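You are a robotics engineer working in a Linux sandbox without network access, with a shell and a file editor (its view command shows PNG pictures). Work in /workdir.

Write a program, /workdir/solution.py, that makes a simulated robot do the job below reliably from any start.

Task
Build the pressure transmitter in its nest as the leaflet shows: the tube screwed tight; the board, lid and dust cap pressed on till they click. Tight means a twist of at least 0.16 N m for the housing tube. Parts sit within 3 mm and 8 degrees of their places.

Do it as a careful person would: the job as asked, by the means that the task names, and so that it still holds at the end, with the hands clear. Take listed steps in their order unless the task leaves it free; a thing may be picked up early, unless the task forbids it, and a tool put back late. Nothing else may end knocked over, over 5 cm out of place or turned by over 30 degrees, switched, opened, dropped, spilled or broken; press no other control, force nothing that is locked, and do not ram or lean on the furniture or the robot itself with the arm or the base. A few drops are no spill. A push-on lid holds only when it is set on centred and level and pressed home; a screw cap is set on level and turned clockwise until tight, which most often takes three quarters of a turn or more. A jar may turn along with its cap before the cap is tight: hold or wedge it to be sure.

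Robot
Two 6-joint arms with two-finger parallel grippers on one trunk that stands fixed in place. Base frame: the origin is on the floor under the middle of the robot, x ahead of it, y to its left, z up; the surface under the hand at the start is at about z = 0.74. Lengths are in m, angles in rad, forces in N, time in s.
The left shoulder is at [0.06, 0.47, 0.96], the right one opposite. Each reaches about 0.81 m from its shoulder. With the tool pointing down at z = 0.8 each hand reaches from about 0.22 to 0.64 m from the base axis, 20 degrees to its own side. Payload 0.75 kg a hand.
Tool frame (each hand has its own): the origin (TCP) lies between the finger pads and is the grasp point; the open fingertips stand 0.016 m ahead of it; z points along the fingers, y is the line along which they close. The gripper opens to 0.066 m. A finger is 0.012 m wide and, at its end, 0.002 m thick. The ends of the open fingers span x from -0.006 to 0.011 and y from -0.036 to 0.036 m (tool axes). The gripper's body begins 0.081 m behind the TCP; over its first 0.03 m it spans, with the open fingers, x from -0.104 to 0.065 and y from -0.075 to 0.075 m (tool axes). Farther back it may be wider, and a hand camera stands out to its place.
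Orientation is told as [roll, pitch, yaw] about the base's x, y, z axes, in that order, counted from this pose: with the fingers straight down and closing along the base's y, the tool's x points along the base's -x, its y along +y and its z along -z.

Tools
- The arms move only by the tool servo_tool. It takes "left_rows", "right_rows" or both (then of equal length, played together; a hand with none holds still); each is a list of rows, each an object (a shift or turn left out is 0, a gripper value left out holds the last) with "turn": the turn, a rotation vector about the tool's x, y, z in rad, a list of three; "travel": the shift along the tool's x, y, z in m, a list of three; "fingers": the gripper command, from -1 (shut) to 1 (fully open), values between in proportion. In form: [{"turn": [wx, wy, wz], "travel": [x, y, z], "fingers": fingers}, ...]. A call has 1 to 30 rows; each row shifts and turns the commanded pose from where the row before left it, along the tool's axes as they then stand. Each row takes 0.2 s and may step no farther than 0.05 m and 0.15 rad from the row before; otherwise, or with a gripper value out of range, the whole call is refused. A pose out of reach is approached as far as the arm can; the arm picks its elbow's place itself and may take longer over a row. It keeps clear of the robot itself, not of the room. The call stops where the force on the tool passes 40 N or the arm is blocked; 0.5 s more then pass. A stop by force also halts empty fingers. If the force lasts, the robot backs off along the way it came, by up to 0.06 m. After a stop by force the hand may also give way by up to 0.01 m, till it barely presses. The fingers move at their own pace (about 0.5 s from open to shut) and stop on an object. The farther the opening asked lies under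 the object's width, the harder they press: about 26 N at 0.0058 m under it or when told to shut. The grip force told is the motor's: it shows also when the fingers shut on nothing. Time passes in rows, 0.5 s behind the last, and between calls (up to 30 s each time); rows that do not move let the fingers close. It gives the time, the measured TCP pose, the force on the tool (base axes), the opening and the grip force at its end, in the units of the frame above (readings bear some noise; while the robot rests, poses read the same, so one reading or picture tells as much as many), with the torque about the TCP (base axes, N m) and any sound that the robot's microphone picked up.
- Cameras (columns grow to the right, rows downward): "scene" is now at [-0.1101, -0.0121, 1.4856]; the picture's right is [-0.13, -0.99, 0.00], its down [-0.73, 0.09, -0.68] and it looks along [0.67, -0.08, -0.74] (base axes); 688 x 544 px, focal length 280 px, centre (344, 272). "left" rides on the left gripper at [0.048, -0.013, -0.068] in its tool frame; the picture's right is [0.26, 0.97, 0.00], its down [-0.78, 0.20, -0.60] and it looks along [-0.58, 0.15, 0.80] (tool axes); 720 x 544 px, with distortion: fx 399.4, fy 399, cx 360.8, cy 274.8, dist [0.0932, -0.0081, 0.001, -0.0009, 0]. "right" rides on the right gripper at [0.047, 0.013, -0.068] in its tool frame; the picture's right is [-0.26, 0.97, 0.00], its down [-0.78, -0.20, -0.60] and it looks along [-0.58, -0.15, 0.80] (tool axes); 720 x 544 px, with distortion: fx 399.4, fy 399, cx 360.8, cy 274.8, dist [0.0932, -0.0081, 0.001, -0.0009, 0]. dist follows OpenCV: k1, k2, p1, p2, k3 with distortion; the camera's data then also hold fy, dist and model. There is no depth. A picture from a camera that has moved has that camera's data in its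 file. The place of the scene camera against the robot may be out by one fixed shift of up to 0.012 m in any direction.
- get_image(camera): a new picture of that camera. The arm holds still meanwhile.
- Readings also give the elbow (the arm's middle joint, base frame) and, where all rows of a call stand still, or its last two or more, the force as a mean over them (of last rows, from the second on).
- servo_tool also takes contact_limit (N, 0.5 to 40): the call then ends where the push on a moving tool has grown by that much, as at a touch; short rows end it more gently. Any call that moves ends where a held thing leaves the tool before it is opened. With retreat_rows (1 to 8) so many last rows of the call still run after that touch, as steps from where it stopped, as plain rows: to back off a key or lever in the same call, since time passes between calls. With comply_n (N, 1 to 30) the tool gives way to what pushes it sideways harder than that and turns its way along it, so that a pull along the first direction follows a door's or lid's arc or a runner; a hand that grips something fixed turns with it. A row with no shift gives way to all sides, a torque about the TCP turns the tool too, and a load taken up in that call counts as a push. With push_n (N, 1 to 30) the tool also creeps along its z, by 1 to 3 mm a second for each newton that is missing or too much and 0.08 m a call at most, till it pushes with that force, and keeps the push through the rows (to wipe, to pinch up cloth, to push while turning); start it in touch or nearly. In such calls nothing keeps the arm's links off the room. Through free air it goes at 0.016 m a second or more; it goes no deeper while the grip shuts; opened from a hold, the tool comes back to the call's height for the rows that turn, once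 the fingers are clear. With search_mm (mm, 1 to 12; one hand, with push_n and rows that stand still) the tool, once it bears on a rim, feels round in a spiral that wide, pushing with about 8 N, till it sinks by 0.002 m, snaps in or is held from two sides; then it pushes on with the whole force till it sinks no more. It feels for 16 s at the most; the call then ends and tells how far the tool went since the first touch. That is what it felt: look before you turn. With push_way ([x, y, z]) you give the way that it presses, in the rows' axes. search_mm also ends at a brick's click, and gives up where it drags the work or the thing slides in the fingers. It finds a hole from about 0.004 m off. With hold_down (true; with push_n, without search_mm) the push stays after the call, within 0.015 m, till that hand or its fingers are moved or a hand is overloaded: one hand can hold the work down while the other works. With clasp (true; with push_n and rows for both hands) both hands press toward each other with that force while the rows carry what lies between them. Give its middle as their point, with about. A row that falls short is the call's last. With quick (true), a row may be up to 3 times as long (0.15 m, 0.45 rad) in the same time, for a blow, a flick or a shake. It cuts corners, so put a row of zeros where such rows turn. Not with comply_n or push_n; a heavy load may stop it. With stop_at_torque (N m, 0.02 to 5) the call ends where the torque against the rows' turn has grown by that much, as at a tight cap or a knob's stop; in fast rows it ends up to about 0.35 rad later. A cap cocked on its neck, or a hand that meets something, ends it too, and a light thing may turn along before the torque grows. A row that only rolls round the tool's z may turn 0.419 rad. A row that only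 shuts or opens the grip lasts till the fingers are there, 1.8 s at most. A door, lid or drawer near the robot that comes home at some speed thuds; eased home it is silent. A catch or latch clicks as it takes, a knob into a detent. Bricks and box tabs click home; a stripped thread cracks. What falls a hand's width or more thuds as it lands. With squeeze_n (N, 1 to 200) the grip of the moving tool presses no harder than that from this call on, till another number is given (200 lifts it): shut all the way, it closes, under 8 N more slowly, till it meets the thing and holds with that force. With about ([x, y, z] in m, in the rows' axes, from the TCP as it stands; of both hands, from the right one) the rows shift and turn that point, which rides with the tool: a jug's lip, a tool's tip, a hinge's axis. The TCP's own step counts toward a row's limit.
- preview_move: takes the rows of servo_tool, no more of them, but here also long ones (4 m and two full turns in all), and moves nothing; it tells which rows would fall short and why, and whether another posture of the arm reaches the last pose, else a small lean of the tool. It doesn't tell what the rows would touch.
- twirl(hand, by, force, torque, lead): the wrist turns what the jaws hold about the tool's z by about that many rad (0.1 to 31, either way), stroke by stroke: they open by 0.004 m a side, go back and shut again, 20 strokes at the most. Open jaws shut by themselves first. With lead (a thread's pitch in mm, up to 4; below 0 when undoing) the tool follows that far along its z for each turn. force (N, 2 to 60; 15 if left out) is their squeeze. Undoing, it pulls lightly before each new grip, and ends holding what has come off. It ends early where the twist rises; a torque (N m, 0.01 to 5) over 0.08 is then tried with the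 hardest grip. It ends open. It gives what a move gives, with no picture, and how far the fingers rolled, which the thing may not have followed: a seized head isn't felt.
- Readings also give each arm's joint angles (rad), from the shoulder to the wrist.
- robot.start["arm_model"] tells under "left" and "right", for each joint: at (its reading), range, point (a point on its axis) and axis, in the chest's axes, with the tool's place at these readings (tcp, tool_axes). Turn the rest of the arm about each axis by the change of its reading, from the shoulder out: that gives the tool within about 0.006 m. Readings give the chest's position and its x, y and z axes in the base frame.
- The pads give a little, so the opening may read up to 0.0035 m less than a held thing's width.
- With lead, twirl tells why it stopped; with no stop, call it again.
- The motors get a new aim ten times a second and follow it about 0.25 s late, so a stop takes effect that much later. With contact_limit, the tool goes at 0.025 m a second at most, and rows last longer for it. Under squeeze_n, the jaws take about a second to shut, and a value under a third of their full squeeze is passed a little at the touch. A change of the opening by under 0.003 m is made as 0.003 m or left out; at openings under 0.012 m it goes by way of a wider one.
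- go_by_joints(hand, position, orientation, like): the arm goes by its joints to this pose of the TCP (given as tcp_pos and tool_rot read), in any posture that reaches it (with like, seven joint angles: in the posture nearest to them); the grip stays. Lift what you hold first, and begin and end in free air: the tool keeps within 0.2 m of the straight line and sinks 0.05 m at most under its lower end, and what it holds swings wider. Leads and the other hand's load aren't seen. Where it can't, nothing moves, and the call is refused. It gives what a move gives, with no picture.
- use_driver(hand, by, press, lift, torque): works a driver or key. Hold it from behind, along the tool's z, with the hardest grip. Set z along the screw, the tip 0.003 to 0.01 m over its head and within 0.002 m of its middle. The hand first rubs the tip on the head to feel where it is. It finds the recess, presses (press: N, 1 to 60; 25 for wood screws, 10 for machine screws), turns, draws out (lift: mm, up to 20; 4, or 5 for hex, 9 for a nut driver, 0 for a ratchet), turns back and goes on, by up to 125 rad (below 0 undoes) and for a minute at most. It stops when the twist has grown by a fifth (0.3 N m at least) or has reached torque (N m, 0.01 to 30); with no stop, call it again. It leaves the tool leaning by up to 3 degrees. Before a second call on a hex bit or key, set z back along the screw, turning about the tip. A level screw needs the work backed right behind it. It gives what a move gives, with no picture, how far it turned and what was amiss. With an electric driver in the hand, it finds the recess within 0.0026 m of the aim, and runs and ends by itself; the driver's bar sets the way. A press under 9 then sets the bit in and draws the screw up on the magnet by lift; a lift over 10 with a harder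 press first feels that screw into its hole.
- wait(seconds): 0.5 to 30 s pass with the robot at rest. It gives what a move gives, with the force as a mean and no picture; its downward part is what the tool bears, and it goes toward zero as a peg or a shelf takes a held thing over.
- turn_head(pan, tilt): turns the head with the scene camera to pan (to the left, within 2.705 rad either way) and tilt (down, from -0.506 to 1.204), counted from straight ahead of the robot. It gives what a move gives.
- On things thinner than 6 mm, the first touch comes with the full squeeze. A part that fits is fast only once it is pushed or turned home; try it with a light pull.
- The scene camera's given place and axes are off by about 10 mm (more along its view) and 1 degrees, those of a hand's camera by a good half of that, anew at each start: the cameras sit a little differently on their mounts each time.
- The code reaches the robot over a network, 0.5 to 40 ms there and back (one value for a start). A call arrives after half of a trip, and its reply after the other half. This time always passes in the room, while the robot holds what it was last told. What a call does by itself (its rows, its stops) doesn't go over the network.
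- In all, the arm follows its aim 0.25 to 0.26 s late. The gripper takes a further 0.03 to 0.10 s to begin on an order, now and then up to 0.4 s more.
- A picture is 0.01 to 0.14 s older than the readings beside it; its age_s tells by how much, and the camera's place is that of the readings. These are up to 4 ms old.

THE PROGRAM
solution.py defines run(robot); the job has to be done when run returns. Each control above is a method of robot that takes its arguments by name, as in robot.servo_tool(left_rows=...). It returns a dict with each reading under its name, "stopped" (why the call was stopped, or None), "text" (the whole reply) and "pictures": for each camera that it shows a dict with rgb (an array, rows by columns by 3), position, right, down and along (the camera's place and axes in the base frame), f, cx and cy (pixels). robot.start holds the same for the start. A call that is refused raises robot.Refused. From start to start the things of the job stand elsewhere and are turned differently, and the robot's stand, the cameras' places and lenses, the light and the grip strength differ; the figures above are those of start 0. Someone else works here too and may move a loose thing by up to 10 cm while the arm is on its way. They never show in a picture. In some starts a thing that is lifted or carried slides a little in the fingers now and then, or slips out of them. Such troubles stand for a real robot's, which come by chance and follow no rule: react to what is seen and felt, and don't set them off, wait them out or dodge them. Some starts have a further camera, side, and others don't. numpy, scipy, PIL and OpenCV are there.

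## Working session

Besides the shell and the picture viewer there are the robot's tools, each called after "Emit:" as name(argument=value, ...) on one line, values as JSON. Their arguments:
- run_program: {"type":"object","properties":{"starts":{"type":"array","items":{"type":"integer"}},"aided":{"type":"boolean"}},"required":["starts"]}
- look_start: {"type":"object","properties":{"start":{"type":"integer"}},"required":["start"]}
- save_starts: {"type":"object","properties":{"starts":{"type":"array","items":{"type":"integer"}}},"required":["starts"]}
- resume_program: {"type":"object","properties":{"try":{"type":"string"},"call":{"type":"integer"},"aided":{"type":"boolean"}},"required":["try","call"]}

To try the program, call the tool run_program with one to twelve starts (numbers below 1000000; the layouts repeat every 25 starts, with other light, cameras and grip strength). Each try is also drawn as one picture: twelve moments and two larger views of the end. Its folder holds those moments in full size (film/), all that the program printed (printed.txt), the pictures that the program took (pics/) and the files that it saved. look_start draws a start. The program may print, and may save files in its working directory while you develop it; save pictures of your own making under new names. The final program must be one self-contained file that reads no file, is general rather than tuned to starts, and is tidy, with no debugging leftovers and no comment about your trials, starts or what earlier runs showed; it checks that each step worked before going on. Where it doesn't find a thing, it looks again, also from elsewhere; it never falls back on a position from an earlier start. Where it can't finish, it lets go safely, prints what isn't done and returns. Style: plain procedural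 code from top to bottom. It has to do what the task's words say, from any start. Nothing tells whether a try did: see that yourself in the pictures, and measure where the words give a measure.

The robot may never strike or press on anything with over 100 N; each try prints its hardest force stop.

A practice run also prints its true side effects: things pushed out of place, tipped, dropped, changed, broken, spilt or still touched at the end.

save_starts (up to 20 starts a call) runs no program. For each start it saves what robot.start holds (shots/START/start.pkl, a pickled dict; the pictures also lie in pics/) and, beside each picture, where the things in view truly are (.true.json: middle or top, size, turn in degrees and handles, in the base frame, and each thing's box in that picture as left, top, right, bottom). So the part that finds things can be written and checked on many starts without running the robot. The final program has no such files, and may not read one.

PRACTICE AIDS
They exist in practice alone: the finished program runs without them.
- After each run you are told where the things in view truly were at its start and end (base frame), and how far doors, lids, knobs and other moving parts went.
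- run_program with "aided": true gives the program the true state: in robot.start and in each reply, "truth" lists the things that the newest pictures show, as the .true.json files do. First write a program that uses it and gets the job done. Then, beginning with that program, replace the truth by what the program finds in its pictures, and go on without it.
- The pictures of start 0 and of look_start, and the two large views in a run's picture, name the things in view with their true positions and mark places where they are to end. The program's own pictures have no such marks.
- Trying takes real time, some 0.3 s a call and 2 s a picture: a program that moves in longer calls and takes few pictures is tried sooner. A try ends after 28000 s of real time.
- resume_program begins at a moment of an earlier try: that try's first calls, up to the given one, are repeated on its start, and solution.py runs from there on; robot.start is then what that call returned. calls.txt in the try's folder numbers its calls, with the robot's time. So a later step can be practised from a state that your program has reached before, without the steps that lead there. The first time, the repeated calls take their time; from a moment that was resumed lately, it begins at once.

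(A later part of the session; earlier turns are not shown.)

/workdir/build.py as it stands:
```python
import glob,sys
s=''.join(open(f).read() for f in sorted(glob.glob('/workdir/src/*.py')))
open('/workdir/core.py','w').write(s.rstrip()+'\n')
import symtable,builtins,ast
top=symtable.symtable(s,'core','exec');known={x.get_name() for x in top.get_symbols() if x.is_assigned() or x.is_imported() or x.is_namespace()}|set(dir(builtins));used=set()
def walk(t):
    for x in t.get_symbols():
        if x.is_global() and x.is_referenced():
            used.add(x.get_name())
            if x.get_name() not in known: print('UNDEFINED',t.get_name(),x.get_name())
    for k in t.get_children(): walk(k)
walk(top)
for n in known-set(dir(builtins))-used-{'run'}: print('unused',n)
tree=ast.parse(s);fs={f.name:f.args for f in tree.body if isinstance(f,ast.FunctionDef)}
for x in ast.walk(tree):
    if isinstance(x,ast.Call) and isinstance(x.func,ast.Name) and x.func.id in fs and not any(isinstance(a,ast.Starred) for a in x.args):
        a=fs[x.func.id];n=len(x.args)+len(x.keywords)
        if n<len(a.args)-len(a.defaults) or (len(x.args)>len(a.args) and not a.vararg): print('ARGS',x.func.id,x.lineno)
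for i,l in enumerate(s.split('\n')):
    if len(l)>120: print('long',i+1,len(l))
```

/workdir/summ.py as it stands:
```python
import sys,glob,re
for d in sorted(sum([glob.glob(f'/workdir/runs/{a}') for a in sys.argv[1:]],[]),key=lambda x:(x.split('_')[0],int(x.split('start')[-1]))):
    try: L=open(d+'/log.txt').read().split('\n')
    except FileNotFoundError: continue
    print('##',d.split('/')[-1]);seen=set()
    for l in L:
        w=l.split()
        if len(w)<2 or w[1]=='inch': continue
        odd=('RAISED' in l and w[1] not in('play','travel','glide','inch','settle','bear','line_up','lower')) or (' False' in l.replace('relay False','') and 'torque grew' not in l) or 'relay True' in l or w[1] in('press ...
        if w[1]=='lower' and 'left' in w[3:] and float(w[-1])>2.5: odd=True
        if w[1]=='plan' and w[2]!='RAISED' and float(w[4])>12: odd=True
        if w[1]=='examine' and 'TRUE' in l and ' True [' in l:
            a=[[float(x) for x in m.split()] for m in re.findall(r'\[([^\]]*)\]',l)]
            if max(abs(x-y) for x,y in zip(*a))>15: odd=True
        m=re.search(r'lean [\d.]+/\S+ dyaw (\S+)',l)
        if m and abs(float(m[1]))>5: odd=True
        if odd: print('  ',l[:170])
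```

View /workdir/v/b.png

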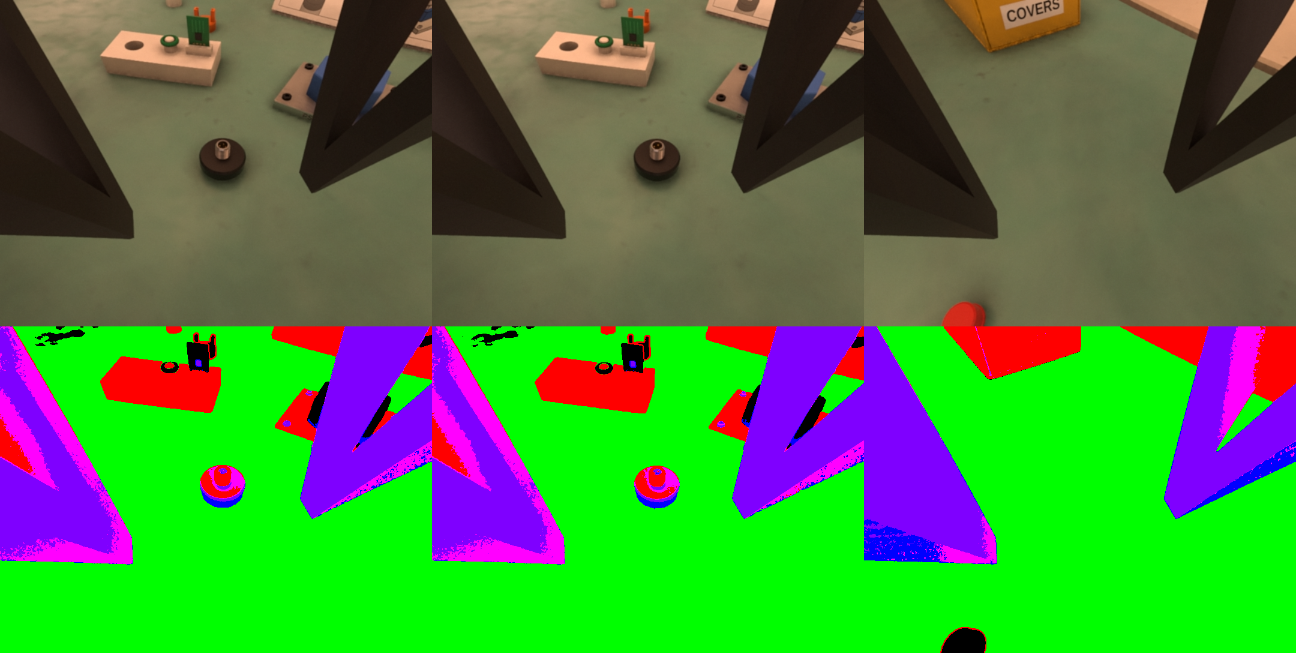

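```bash
cd /workdir && python3 build.py && wc -l core.py src/*.py && cat src/45_colour.py && cat t48.py
```

```text
  2027 core.py
    95 src/10_head.py
    76 src/20_shapes.py
   253 src/30_arm.py
   129 src/35_room.py
   238 src/40_vision.py
   159 src/45_colour.py
   141 src/50_calib.py
   182 src/60_find.py
   218 src/70_plan.py
   163 src/80_handle.py
   166 src/82_insert.py
    75 src/85_screw.py
   132 src/90_run.py
  4054 total

# ---------------------------------------------------------------- spotting things by their colour

COLOUR = {"nest": "blue or steel", "holder": "white or green", "tube": "steel", "port": "steel", "lid": "black",
          "cell": "white", "carrier": "orange", "cap": "red", "gasket": "green", "board": "green", "mouth": "black"}
# The turn about its axis after which a thing looks the same (0 for a round one), in degrees.
PERIOD = {"nest": 180, "holder": 360, "port": 60, "carrier": 180, "board": 180}
# The leans at which a thing can rest on the bench, in degrees, the likeliest first.
RESTS = {"nest": [0], "holder": [0], "port": [0, 61, 90, 110, 143], "gasket": [0], "cell": [0, 90, 180],
         "carrier": [0, 130], "board": [90], "tube": [90.6, 0, 180], "lid": [0, 61, 138], "cap": [0, 92, 180]}


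def mat_colour(view):
    """The colour that prevails where a picture shows the middle of the bench, leaving out the dark arms."""
    rows, columns = np.indices(view.image.shape[:2])[:, ::8, ::8].reshape(2, -1)
    places = on_plane(view, np.c_[columns, rows], BENCH)[:, :2]
    outside = np.maximum(np.abs(places - (0.44, 0)) - (0.24, 0.55), 0).sum(1)
    colours = view.image[rows, columns][outside <= np.percentile(outside, 5)]
    return np.median(colours[colours[:, 1] >= 0.5 * np.percentile(colours[:, 1], 75)], 0)


def colour_masks(view):
    """Where each colour is seen. Colours are judged against the green mat, which takes the light's tint out."""
    logs = np.log((view.image + 4) / (mat_colour(view) + 4))
    red, blue, light = logs[..., 0] - logs[..., 1], logs[..., 2] - logs[..., 1], logs.mean(2)
    grey = (red > 0.16) & (red < 0.7) & (blue < 0.4)
    masks = {"mat": (np.abs(red) < 0.16) & (np.abs(blue) < 0.16) & (light > -0.9) & (light < 0.4),
             "steel": grey * np.where(light > -1.1, 1, 0.5), "black": (light < -0.9) & (red < 0.8) & (red > -0.1),
             "white": grey * np.clip((light + 0.3) / 0.5, 0, 1), "blue": (blue > 0.4) & (red < 0.2),
             "orange": (red > 0.7) & (blue < -0.3 * red), "red": (red > 0.8) & (blue >= -0.3 * red),
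             "green": (red < 0.1) & (blue < -0.14) & (light < -0.2)}
    return {name: mask.astype(np.float32) for name, mask in masks.items()}


def resting(name, lean, yaw, place):
    """The pose of a thing that lies on the bench with its middle over a place."""
    pose = spin(yaw) @ frame(turn([lean * DEG, 0, 0] if name in ("board", "carrier") else [0, lean * DEG, 0]))
    lowest = apply(pose, SHAPES[name].corners)[:, 2].min()
    return shift(*(place[:2] - apply(pose, SHAPES[name].middle)[:2]), BENCH - lowest) @ pose


def middle_of(name, pose=None):
    return apply(state.things[name] if pose is None else pose, SHAPES[name].middle)


def leaning(pose):
    return abs(pose[2, 2]) < 0.95


def shadow(view, name, pose, corner, cell, size, height):
    """What a thing covers of a level plane, as the camera sees it."""
    eye, mask = view.pose[:3, 3], np.zeros(size, np.uint8)
    for solid in SHAPES[name].solids:
        rays = apply(pose, solid) - eye
        cells = (eye[:2] + rays[:, :2] * (height - eye[2]) / np.minimum(rays[:, 2:], -5 * MM) - corner) / cell
        cv2.fillConvexPoly(mask, cv2.convexHull(np.rint(cells[:, ::-1] * 8).astype(np.int32)), 1, shift=3)
    return mask


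def from_above(view, images, corner, cell, size, height):
    """Lays pictures out on a level plane."""
    grid = np.moveaxis(np.indices(size), 0, -1) * cell + corner
    pixels = pixels_of(view, np.dstack([grid, np.full(size, height)])).astype(np.float32)
    return [cv2.remap(image, pixels, None, cv2.INTER_LINEAR) for image in images]


def match_colour(view, name, poses, others, height, centre, reach, cell, peaks):
    """Slides a thing in each of these poses around a centre, and scores it by its colour and the mat around it."""
    rim = 1.8 * SHAPES[name].radius + 10 * MM
    size, corner = tuple((2 * (np.array(reach) + rim) / cell).astype(int)), centre[:2] - reach - rim
    own = np.max([view.masks[colour] for colour in COLOUR[name].split(" or ")], 0)
    own, mat, seen = from_above(view, [own, view.masks["mat"], getattr(view, "bench", np.ones_like(own))],
                                corner, cell, size, height)
    for other, pose in others + [("finger", finger) for finger in view.fingers]:
        seen *= 1 - cv2.dilate(shadow(view, other, pose, corner, cell, size, height), disc_of(2 * cell, cell))
    found, side = [], int(2 * rim / cell)
    for pose in poses:
        inside = shadow(view, name, pose, centre[:2] - rim, cell, (side, side), height)
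        around = cv2.dilate(inside, disc_of(5 * MM + 2 * cell, cell)) - cv2.dilate(inside, disc_of(cell, cell))
        within, beside = (lambda image, t=t: cv2.matchTemplate(image, t / np.float32(t.sum()), cv2.TM_CCORR)
                          for t in (inside, around))
        scores = (within(own * seen) / np.maximum(within(seen), 0.7)
                  - 0.5 * beside((own + 1 - mat) * seen) / np.maximum(beside(seen), 0.7))
        for _ in range(peaks):
            peak = np.unravel_index(scores.argmax(), scores.shape)
            found.append((scores[peak], shift(*(np.array(peak) * cell - reach)) @ pose))
            cv2.circle(scores, (int(peak[1]), int(peak[0])), int(0.03 / cell), -9, -1)
    return found


def spot(view, name, centre, reach, cell, leans, peaks=1):
    """The (score, pose) pairs of the ways that a thing may rest around a centre, the best first.

    A tube that stands mirrors the mat all round, and is known by its dark mouth.
    """
    if not hasattr(view, "masks"):
        view.masks = colour_masks(view)
    poses, ends, others = [], [], things_but(name)
    for lean in leans:
        period = PERIOD.get(name, 0) if lean % 180 == 0 else 360
        (ends if name == "tube" and not period else poses).extend(
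            resting(name, lean, yaw * DEG, centre) for yaw in range(0, period or 1, 15))
    found = match_colour(view, name, poses, others, BENCH + 0.012, centre, reach, cell, peaks)
    if ends:
        top = shift(*centre[:2], BENCH + 0.08)
        for score, mouth in match_colour(view, "mouth", [top], others, top[2, 3], centre, reach, cell, peaks):
            found += [(0.8 * score, mouth @ inverse(top) @ end) for end in ends]
    return sorted(found, key=lambda pair: -pair[0])


def survey():
    """A picture of the scene camera. Its bench mask leaves out the robot and what stands around the mat."""
    view = view_of(state.robot.get_image(camera="scene")["pictures"]["scene"])
    view.pose = shift(*state.scene_shift) @ view.pose
    view.masks = colour_masks(view)
    scale = view.focal[0] / 0.95
    other = cv2.medianBlur((view.masks["mat"] == 0).astype(np.uint8), 5)
    labels = cv2.connectedComponents(cv2.morphologyEx(other, cv2.MORPH_OPEN, disc_of(0.04 * scale, 1)))[1]
    large = np.bincount(labels.ravel()) > (0.25 * scale) ** 2
    view.bench = 1 - cv2.dilate(((labels > 0) & large[labels]).astype(np.float32), disc_of(0.006 * scale, 1))
    return view


def map_furniture(view):
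    """All that hides the far part of the mat counts as standing there; from its foot it rises like the leaflet."""
    free = from_above(view, [view.bench], MAP_CORNER, CELL, MAP_SIZE, BENCH)[0] > 0.5
    free[:int(0.55 / CELL)] = True
    depth = cv2.distanceTransform((~free).astype(np.uint8), cv2.DIST_L2, 5) * CELL
    state.furniture = np.where(free, 0, np.minimum(0.08 + 2.7 * depth, 0.28)).astype(np.float32)
    state.furniture[:int(PLATE_FRONT / CELL)] = PLATE_HEIGHT


def spot_in_scene(view, name, leans):
    """Spots a thing anywhere on the mat. The mat's side edges are easily mistaken for one, and come last."""
    found = spot(view, name, np.array([0.47, 0, 0]), np.array([0.29, 0.63]), 3 * MM, leans, 3)
    return sorted(found, key=lambda pair: max(abs(pair[1][1, 3]) - 0.45, 0) - pair[0])


def aimed(hand, point, distance, slant, swivel, roll):
    """The tool pose from which a hand's camera has a point in its middle, this far beyond the fingers."""
    tool = slanted(bearing(hand, point) + swivel * DEG, slant * DEG) @ spin(roll * DEG)
    tool[:3, 3] = point - tool[:3, :3] @ apply(state.mount[hand], [0, 0, 0.084 + distance])
    return tool


def go_to_see(hand, point, distance, slant, swivel=0, roll=0, floor=0.0, sees=None):
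    """Goes to the safe viewpoint that is nearest to the wished one (and that passes a test, if one is given)."""
    changes = sorted(itertools.product((0, 0.025, 0.05, 0.09, 0.14, 0.2), (0, -10, 10, -20, 20, 30),
                                       (0, -15, 15, -30, 30, -50, 50)),
                     key=lambda c: c[0] / 0.025 + abs(c[1]) / 9 + abs(c[2]) / 16)
    poses = np.array([aimed(hand, point, distance + d, slant + s, swivel + w, roll) for d, s, w in changes])
    heights = height_map(beside=OTHER[hand], floor=floor)
    if opening(hand) < OPEN - 3 * MM:
        set_fingers(hand, OPEN)
    safe = reachable(hand, poses) & (headroom(heights, poses, moving_points(hand), 15 * MM) > 12 * MM)
    for pose in itertools.islice(filter(sees or (lambda _: True), poses[safe]), 3):
        if travel(hand, pose):
            return True
    return False
import sys,pickle,core as c,harness as H,numpy as np,cv2
from core import *
r=H.Replay(f'runs/{sys.argv[1]}/replies.pkl');name=sys.argv[2];rec=c.recognise;ir=c.is_real;out=[];tried=[]
def real(view,body):
    x=ir(view,body);tried.append(body);return x
def a(view,n,place,*k):
    tried.clear();b=rec(view,n,place,*k)
    if n==name:
        out.append((view,place,dict(state.things),state.furniture))
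        print(r.i,[(round(float(s),2),round(lean_of(p)/DEG)) for s,p in spot(view,n,place,np.array([.045,.045]),MM,RESTS[n])[:3]],[(round(float(t.support),2),t.count,round(lean_of(t.pose)/DEG)) for t in sorted(tried,key=lambda t:-t.support)[:3]])
        if tried: ims.append(H.overlay(c,view,[(n,max(tried,key=lambda t:t.support).pose)],size=160,scale=3))
        if len(out)>=int(sys.argv[3]): raise SystemExit
    return b
c.recognise,c.is_real=a,real;ims=[]
try: c.run(r)
except SystemExit as e: print(e)
pickle.dump(out,open('v/views.pkl','wb'))
while len(ims)%3: ims.append(ims[0]*0)
cv2.imwrite('v/b.png',np.vstack([np.hstack(ims[i:i+3]) for i in range(0,len(ims),3)]))
```

```bash
cd /workdir && cp full.py solution.py && cat full.py && cat src/90_run.py
```

```text
import sys; sys.path.insert(0,'/workdir')
import core as c, harness as H, traceback, time, shutil
def run(robot):
    shutil.copy('/workdir/core.py','core_used.py')
    r=H.Logged(robot);c.state.robot=r;t=time.time()
    H.instrument(c);H.trace(c,*H.ALL)
    try: c.run(r)
    except Exception: H.log(traceback.format_exc());traceback.print_exc()
    H.log('END',c.state.built,r.n,'calls',round(time.time()-t),'s; clock',c.state.reply['clock'])

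# ---------------------------------------------------------------- the job

# The seconds after which no further move is begun.
PATIENCE = 5000


def begin(robot):
    """Clears the scene camera's view, finds the nest and calibrates both arms on it."""
    vars(state).update(
        robot=robot, reply=robot.start, clicks=0, on_holder=set(ON_HOLDER), things={}, built=[], relays=[],
        held={}, gripped={}, aim={}, adrift=set(), seat={}, sightings=[], scene_shift=np.zeros(3),
        failures={hand: [] for hand in HANDS},
        errors={hand: np.zeros(18) for hand in HANDS}, lag_change={hand: np.zeros((2, 6)) for hand in HANDS},
        mount={hand: inverse(read_pose(robot.start, hand)) @ view_of(robot.start["pictures"][hand]).pose
               for hand in HANDS})
    for hand in HANDS:
        state.aim[hand] = read_joints(hand)
        swing(hand, parking(hand))
    view, rough = spot_nest()
    state.things["nest"] = rough @ spin(np.pi * (np.sin(yaw_of(rough)) > 0))
    map_furniture(view)
    for hand in HANDS:
        calibrate(hand)
    refine_calibration()
    state.sightings.clear()
    state.scene_shift = (state.things["nest"] - rough)[:3, 3] * [1, 1, 0]
    map_furniture(survey())


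def locate(name, last, wish):
    """Finds a part that is not in the fingers: on the stack, on the holder, where it was last, or anywhere else."""
    if np.linalg.norm((last - seat_of(name))[:2, 3]) < 0.04:
        seat = nearest_turn(name, shift(z=PARTS[name].stop * (name == "tube")) @ seat_of(name), last)
        if inspect(name, seat):
            return
    state.things.pop(name, None)
    if name in ON_HOLDER:
        state.on_holder.add(name)
        if resight(examine("holder", state.things["holder"]) or find("holder"), name):
            return
        state.on_holder.discard(name)
        del state.things[name]
    if not examine(name, resting(name, RESTS[name][0], 0, middle_of(name, last)), wish):
        find(name, last)


def empty(hand):
    """Sets down what a hand still holds, on a free place of the mat or in its slot, and opens the hand."""
    if holds(hand):
        name, in_tool = state.held[hand]
        if name == "board":
            rests = np.array([state.things["holder"] @ ON_HOLDER[name] @ spin(angle) for angle in (0, np.pi)])
        else:
            rests = np.concatenate([free_rests(name, lean) for lean in RESTS[name][:2]])
        grip = np.array([(inverse(in_tool), opening(hand), 0)], GRIP)
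        costs = np.minimum(grip_costs(hand, name, rests, grip)[:, 0], 99)
        costs += 0.01 * np.minimum(strain(hand, rests @ inverse(in_tool)), 99)
        park(OTHER[hand])
        for rest in rests[np.argsort(costs)[:3]]:
            with contextlib.suppress(Lost):
                check_hold(hand)
                return set_down(hand, rest)
    let_go(hand)


def fasten(name, clicks):
    """Finishes a part that is on the stack. Tells whether it is home."""
    if name == "tube":
        return fasten_tube()
    if PARTS[name].clicks and (seated(name) or seated(name, 2.5 * MM)):
        for _ in range(2):
            if state.clicks == clicks:
                press_with_tips(name)
                inspect(name, state.things[name])
        return state.clicks > clicks
    return seated(name)


def check_stack(wish):
    """Looks at the top of the stack while that is still loose. A part that has left its seat is mounted again."""
    if state.built and state.built[-1] in ("port", "gasket", "cell", "carrier"):
        name = state.built.pop()
        last = state.things[name]
        try:
            locate(name, last, wish)
        except Stuck:
            state.things[name] = last
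        if seated(name):
            note_built(name)


def mount(name, wish):
    """Makes one move toward mounting a part, and looks at what came of it."""
    check_bench()
    move, clicks, lost = plan(name), state.clicks, False
    if np.isinf(move.cost):
        if not roll_clear(name):
            raise Stuck(f"no grip was found on the {name}")
        return locate(name, state.things[name], wish)
    try:
        pick(move)
        (set_down if move.relay else insert)(move.hand, move.goal)
    except Lost:
        lost = move.hand in state.held
        tool = (move.goal if lost else move.start) @ move.grip["tool"]
        state.failures[move.hand].append(solve_joints(move.hand, tool) - state.errors[move.hand][:6])
        empty(move.hand)
    locate(move.name, state.things[move.name], wish)
    if move.name == name and fasten(name, clicks):
        note_built(name)
    elif lost and np.linalg.norm((state.things[move.name] - seat_of(name))[:2, 3]) > 0.03:
        check_stack(wish)


def missing():
    return [name for name in PARTS if name not in state.built]


def run(robot):
    try:
        begin(robot)
        take_stock()
        for wish in VIEWPOINTS * 12:
            if missing() and state.reply["clock"] < PATIENCE:
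                mount(missing()[0], wish)
    except (Stuck, robot.Refused) as reason:
        print(f"Stopped: {reason}.")
        for hand in list(state.held):
            empty(hand)
    park(*HANDS)
    print(f"Not done: {', '.join(missing())}." if missing() else "The transmitter is built.")
```

Emit:
run_program(starts=[119,126,127,128,129,130,131,132,133,134,135,136], aided=false)

```text
start 119: the program ran to its end; ended at 1228 s after 789 calls; force stops 0; side effects: none; picture: runs/066_start119/film.png
truly, at the start (base frame, m): pressure port middle [0.316, 0.06, 0.766], turned -44.0 degrees; sealing gasket middle [0.462, -0.007, 0.772], turned -68.0 degrees; measuring cell middle [0.605, 0.105, 0.747], turned 4.0 degrees; board carrier middle [0.566, 0.015, 0.752], turned 113.0 degrees; circuit board middle [0.475, -0.04, 0.781], turned -68.0 degrees; housing tube middle [0.531, -0.298, 0.76], turned 5.0 degrees; connector lid middle [0.362, -0.141, 0.754], turned 60.0 degrees; dust cap middle [0.45, -0.513, 0.748], turned -92.0 degrees; parts holder middle [0.458, 0.002, 0.757], turned -68.0 degrees; transmitter leaflet middle [0.739, -0.265, 0.873], turned -95.0 degrees
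truly, at the end (base frame, m): pressure port middle [0.5, -0.2, 0.777], turned -32.0 degrees; housing tube middle [0.5, -0.2, 0.825], turned 97.0 degrees; connector lid middle [0.5, -0.2, 0.873], turned 45.0 degrees; dust cap middle [0.5, -0.2, 0.883], turned -65.0 degrees
The transmitter is built.

start 126: the program ran to its end; ended at 996 s after 662 calls; force stops 0; side effects: none; picture: runs/066_start126/film.png
truly, at the start (base frame, m): pressure port middle [0.543, 0.083, 0.766], turned -62.0 degrees; sealing gasket middle [0.438, 0.134, 0.772], turned -91.0 degrees; measuring cell middle [0.451, 0.256, 0.747], turned -76.0 degrees; board carrier middle [0.513, -0.044, 0.752], turned 55.0 degrees; circuit board middle [0.438, 0.099, 0.781], turned -91.0 degrees; housing tube middle [0.414, -0.259, 0.761], turned -66.0 degrees; connector lid middle [0.445, -0.16, 0.754], turned 113.0 degrees; dust cap middle [0.515, -0.115, 0.748], turned 138.0 degrees; parts holder middle [0.438, 0.144, 0.757], turned -91.0 degrees; transmitter leaflet middle [0.712, -0.105, 0.873], turned -88.0 degrees
truly, at the end (base frame, m): pressure port middle [0.45, 0.0, 0.777], turned -151.0 degrees; housing tube middle [0.45, 0.0, 0.825], turned -68.0 degrees; connector lid middle [0.45, 0.0, 0.873], turned 113.0 degrees; dust cap middle [0.45, 0.0, 0.883], turned 159.0 degrees; parts holder middle [0.438, 0.144, 0.757], turned -90.0 degrees
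The transmitter is built.

start 127: the program ran to its end; ended at 1121 s after 736 calls; force stops 0; side effects: none; picture: runs/066_start127/film.png
truly, at the start (base frame, m): pressure port middle [0.399, 0.102, 0.766], turned 15.0 degrees; sealing gasket middle [0.501, 0.256, 0.772], turned -81.0 degrees; measuring cell middle [0.607, 0.18, 0.747], turned -77.0 degrees; board carrier middle [0.558, 0.077, 0.752], turned 55.0 degrees; circuit board middle [0.507, 0.221, 0.781], turned -81.0 degrees; housing tube middle [0.565, -0.004, 0.761], turned -27.0 degrees; connector lid middle [0.518, -0.179, 0.754], turned 6.0 degrees; dust cap middle [0.447, -0.019, 0.748], turned -178.0 degrees; parts holder middle [0.5, 0.266, 0.757], turned -81.0 degrees
truly, at the end (base frame, m): pressure port middle [0.5, 0.1, 0.777], turned 29.0 degrees; housing tube middle [0.5, 0.1, 0.825], turned 93.0 degrees; connector lid middle [0.5, 0.1, 0.873], turned 97.0 degrees; dust cap middle [0.5, 0.1, 0.883], turned -179.0 degrees; parts holder middle [0.501, 0.265, 0.757], turned -80.0 degrees
The transmitter is built.

start 128: the program ran to its end; ended at 1169 s after 741 calls; force stops 0; side effects: none; picture: runs/066_start128/film.png
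truly, at the start (base frame, m): pressure port middle [0.434, 0.228, 0.766], turned 107.0 degrees; sealing gasket middle [0.327, 0.066, 0.772], turned -106.0 degrees; measuring cell middle [0.476, -0.009, 0.747], turned 17.0 degrees; board carrier middle [0.577, 0.052, 0.752], turned -95.0 degrees; circuit board middle [0.318, 0.032, 0.781], turned -106.0 degrees; housing tube middle [0.547, -0.249, 0.761], turned 16.0 degrees; connector lid middle [0.384, -0.267, 0.754], turned -139.0 degrees; dust cap middle [0.447, -0.287, 0.748], turned -92.0 degrees; parts holder middle [0.33, 0.076, 0.757], turned -106.0 degrees
truly, at the end (base frame, m): pressure port middle [0.45, -0.1, 0.777], turned 88.0 degrees; housing tube middle [0.45, -0.1, 0.825], turned 139.0 degrees; connector lid middle [0.45, -0.1, 0.873], turned -126.0 degrees; dust cap middle [0.45, -0.1, 0.883], turned -79.0 degrees; parts holder middle [0.33, 0.075, 0.757], turned -106.0 degrees
The transmitter is built.

start 129: the program ran to its end; ended at 1101 s after 753 calls; force stops 0; side effects: none; picture: runs/066_start129/film.png
truly, at the start (base frame, m): pressure port middle [0.465, 0.311, 0.766], turned 5.0 degrees; sealing gasket middle [0.556, 0.26, 0.772], turned -84.0 degrees; measuring cell middle [0.65, 0.239, 0.747], turned 136.0 degrees; board carrier middle [0.558, 0.391, 0.752], turned -36.0 degrees; circuit board middle [0.559, 0.225, 0.781], turned -84.0 degrees; housing tube middle [0.474, 0.115, 0.761], turned -97.0 degrees; connector lid middle [0.375, -0.188, 0.754], turned 160.0 degrees; dust cap middle [0.607, -0.261, 0.748], turned -76.0 degrees; parts holder middle [0.555, 0.269, 0.757], turned -84.0 degrees
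truly, at the end (base frame, m): pressure port middle [0.55, 0.05, 0.777], turned 150.0 degrees; housing tube middle [0.55, 0.05, 0.825], turned 96.0 degrees; connector lid middle [0.55, 0.05, 0.873], turned -90.0 degrees; dust cap middle [0.55, 0.05, 0.883], turned 0.0 degrees; parts holder middle [0.555, 0.269, 0.757], turned -84.0 degrees
The transmitter is built.

start 130: the program ran to its end; ended at 1006 s after 660 calls; force stops 0; side effects: none; picture: runs/066_start130/film.png
truly, at the start (base frame, m): pressure port middle [0.561, 0.115, 0.766], turned 52.0 degrees; sealing gasket middle [0.362, 0.168, 0.772], turned -100.0 degrees; measuring cell middle [0.506, 0.235, 0.747], turned -155.0 degrees; board carrier middle [0.522, 0.305, 0.752], turned 88.0 degrees; circuit board middle [0.356, 0.133, 0.781], turned -100.0 degrees; housing tube middle [0.43, -0.073, 0.761], turned -108.0 degrees; connector lid middle [0.542, -0.104, 0.754], turned -63.0 degrees; dust cap middle [0.523, -0.249, 0.748], turned -11.0 degrees; parts holder middle [0.364, 0.178, 0.757], turned -100.0 degrees
truly, at the end (base frame, m): pressure port middle [0.45, 0.05, 0.777], turned -91.0 degrees; housing tube middle [0.45, 0.05, 0.825], turned -157.0 degrees; connector lid middle [0.45, 0.05, 0.873], turned -46.0 degrees; dust cap middle [0.45, 0.05, 0.883], turned 18.0 degrees; parts holder middle [0.364, 0.177, 0.757], turned -99.0 degrees
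The transmitter is built.

start 131: the program ran to its end; ended at 1052 s after 724 calls; force stops 0; side effects: none; picture: runs/066_start131/film.png
truly, at the start (base frame, m): pressure port middle [0.465, 0.131, 0.766], turned -159.0 degrees; sealing gasket middle [0.492, 0.24, 0.772], turned -73.0 degrees; measuring cell middle [0.589, 0.248, 0.747], turned 109.0 degrees; board carrier middle [0.558, 0.123, 0.752], turned -140.0 degrees; circuit board middle [0.502, 0.207, 0.781], turned -73.0 degrees; housing tube middle [0.436, -0.182, 0.761], turned -147.0 degrees; connector lid middle [0.55, -0.008, 0.754], turned -133.0 degrees; dust cap middle [0.299, 0.032, 0.748], turned -71.0 degrees; parts holder middle [0.489, 0.25, 0.757], turned -73.0 degrees; transmitter leaflet middle [0.757, 0.043, 0.873], turned -98.0 degrees
truly, at the end (base frame, m): pressure port middle [0.45, 0.05, 0.777], turned 149.0 degrees; housing tube middle [0.45, 0.05, 0.825], turned -166.0 degrees; connector lid middle [0.45, 0.05, 0.873], turned -117.0 degrees; dust cap middle [0.45, 0.05, 0.883], turned -58.0 degrees; parts holder middle [0.49, 0.249, 0.757], turned -72.0 degrees
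The transmitter is built.

start 132: the program ran to its end; ended at 1231 s after 839 calls; force stops 0; side effects: none; picture: runs/066_start132/film.png
truly, at the start (base frame, m): pressure port middle [0.615, 0.15, 0.766], turned -97.0 degrees; sealing gasket middle [0.428, 0.161, 0.772], turned -119.0 degrees; measuring cell middle [0.416, 0.324, 0.747], turned -4.0 degrees; board carrier middle [0.52, 0.343, 0.752], turned -170.0 degrees; circuit board middle [0.411, 0.13, 0.781], turned -119.0 degrees; housing tube middle [0.601, -0.031, 0.761], turned 73.0 degrees; connector lid middle [0.515, -0.127, 0.754], turned -12.0 degrees; dust cap middle [0.31, -0.178, 0.748], turned 73.0 degrees; parts holder middle [0.433, 0.17, 0.757], turned -119.0 degrees; transmitter leaflet middle [0.765, 0.068, 0.873], turned -88.0 degrees
truly, at the end (base frame, m): pressure port middle [0.5, 0.0, 0.777], turned -151.0 degrees; housing tube middle [0.5, 0.0, 0.825], turned 168.0 degrees; connector lid middle [0.5, 0.0, 0.873], turned 2.0 degrees; dust cap middle [0.5, 0.0, 0.883], turned 119.0 degrees; parts holder middle [0.433, 0.17, 0.757], turned -120.0 degrees
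The transmitter is built.

start 133: the program ran to its end; ended at 1300 s after 880 calls; force stops 0; side effects: none; picture: runs/066_start133/film.png
truly, at the start (base frame, m): pressure port middle [0.251, 0.208, 0.764], turned 75.0 degrees; sealing gasket middle [0.379, 0.185, 0.772], turned -64.0 degrees; measuring cell middle [0.341, 0.02, 0.747], turned 51.0 degrees; board carrier middle [0.339, 0.33, 0.752], turned -67.0 degrees; circuit board middle [0.394, 0.153, 0.781], turned -64.0 degrees; housing tube middle [0.541, -0.104, 0.761], turned -55.0 degrees; connector lid middle [0.534, 0.01, 0.754], turned -133.0 degrees; dust cap middle [0.497, -0.198, 0.748], turned -172.0 degrees; parts holder middle [0.374, 0.194, 0.757], turned -64.0 degrees
truly, at the end (base frame, m): pressure port middle [0.45, 0.0, 0.777], turned -92.0 degrees; housing tube middle [0.45, 0.0, 0.825], turned 180.0 degrees; connector lid middle [0.45, 0.0, 0.873], turned -137.0 degrees; dust cap middle [0.45, 0.0, 0.883], turned -154.0 degrees; parts holder middle [0.375, 0.193, 0.757], turned -63.0 degrees
The transmitter is built.

start 134: the program ran to its end; ended at 1122 s after 750 calls; force stops 0; side effects: none; picture: runs/066_start134/film.png
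truly, at the start (base frame, m): pressure port middle [0.336, 0.283, 0.766], turned -59.0 degrees; sealing gasket middle [0.568, 0.359, 0.772], turned -61.0 degrees; measuring cell middle [0.603, 0.215, 0.747], turned 21.0 degrees; board carrier middle [0.459, 0.285, 0.752], turned 70.0 degrees; circuit board middle [0.584, 0.328, 0.781], turned -61.0 degrees; housing tube middle [0.492, 0.098, 0.761], turned 76.0 degrees; connector lid middle [0.487, -0.058, 0.754], turned 129.0 degrees; dust cap middle [0.449, -0.116, 0.748], turned 134.0 degrees; parts holder middle [0.563, 0.368, 0.757], turned -61.0 degrees
truly, at the end (base frame, m): pressure port middle [0.5, 0.2, 0.777], turned -32.0 degrees; housing tube middle [0.5, 0.2, 0.825], turned 88.0 degrees; connector lid middle [0.5, 0.2, 0.873], turned 143.0 degrees; dust cap middle [0.5, 0.2, 0.883], turned 179.0 degrees; parts holder middle [0.563, 0.368, 0.757], turned -61.0 degrees
The transmitter is built.

start 135: the program ran to its end; ended at 1287 s after 890 calls; force stops 0; side effects: none; picture: runs/066_start135/film.png
truly, at the start (base frame, m): pressure port middle [0.56, 0.168, 0.766], turned -15.0 degrees; sealing gasket middle [0.471, 0.292, 0.772], turned -66.0 degrees; measuring cell middle [0.376, 0.083, 0.747], turned -26.0 degrees; board carrier middle [0.586, 0.069, 0.752], turned 56.0 degrees; circuit board middle [0.486, 0.26, 0.781], turned -66.0 degrees; housing tube middle [0.587, -0.164, 0.761], turned -130.0 degrees; connector lid middle [0.361, 0.144, 0.754], turned -175.0 degrees; dust cap middle [0.355, -0.178, 0.748], turned -100.0 degrees; parts holder middle [0.467, 0.301, 0.757], turned -66.0 degrees
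truly, at the end (base frame, m): pressure port middle [0.5, 0.1, 0.777], turned -31.0 degrees; housing tube middle [0.5, 0.1, 0.825], turned -142.0 degrees; connector lid middle [0.5, 0.1, 0.873], turned -173.0 degrees; dust cap middle [0.5, 0.1, 0.883], turned -86.0 degrees; parts holder middle [0.467, 0.301, 0.757], turned -65.0 degrees
The transmitter is built.

start 136: the program ran to its end; ended at 1012 s after 653 calls; force stops 0; side effects: none; picture: runs/066_start136/film.png
truly, at the start (base frame, m): pressure port middle [0.565, 0.261, 0.766], turned 16.0 degrees; sealing gasket middle [0.351, 0.114, 0.772], turned -72.0 degrees; measuring cell middle [0.442, 0.204, 0.747], turned 30.0 degrees; board carrier middle [0.529, 0.104, 0.752], turned 68.0 degrees; circuit board middle [0.362, 0.081, 0.781], turned -72.0 degrees; housing tube middle [0.368, -0.139, 0.761], turned 114.0 degrees; connector lid middle [0.39, -0.034, 0.754], turned -28.0 degrees; dust cap middle [0.578, -0.101, 0.748], turned 148.0 degrees; parts holder middle [0.348, 0.124, 0.757], turned -72.0 degrees; transmitter leaflet middle [0.733, 0.124, 0.873], turned -86.0 degrees; brass bush middle [0.725, 0.528, 0.755], turned 180.0 degrees; brass bush middle [0.726, 0.57, 0.755], turned 180.0 degrees
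truly, at the end (base frame, m): pressure port middle [0.45, 0.05, 0.777], turned -32.0 degrees; housing tube middle [0.45, 0.05, 0.825], turned -160.0 degrees; connector lid middle [0.45, 0.05, 0.873], turned -42.0 degrees; dust cap middle [0.45, 0.05, 0.883], turned 159.0 degrees; parts holder middle [0.349, 0.123, 0.757], turned -71.0 degrees
The transmitter is built.
```

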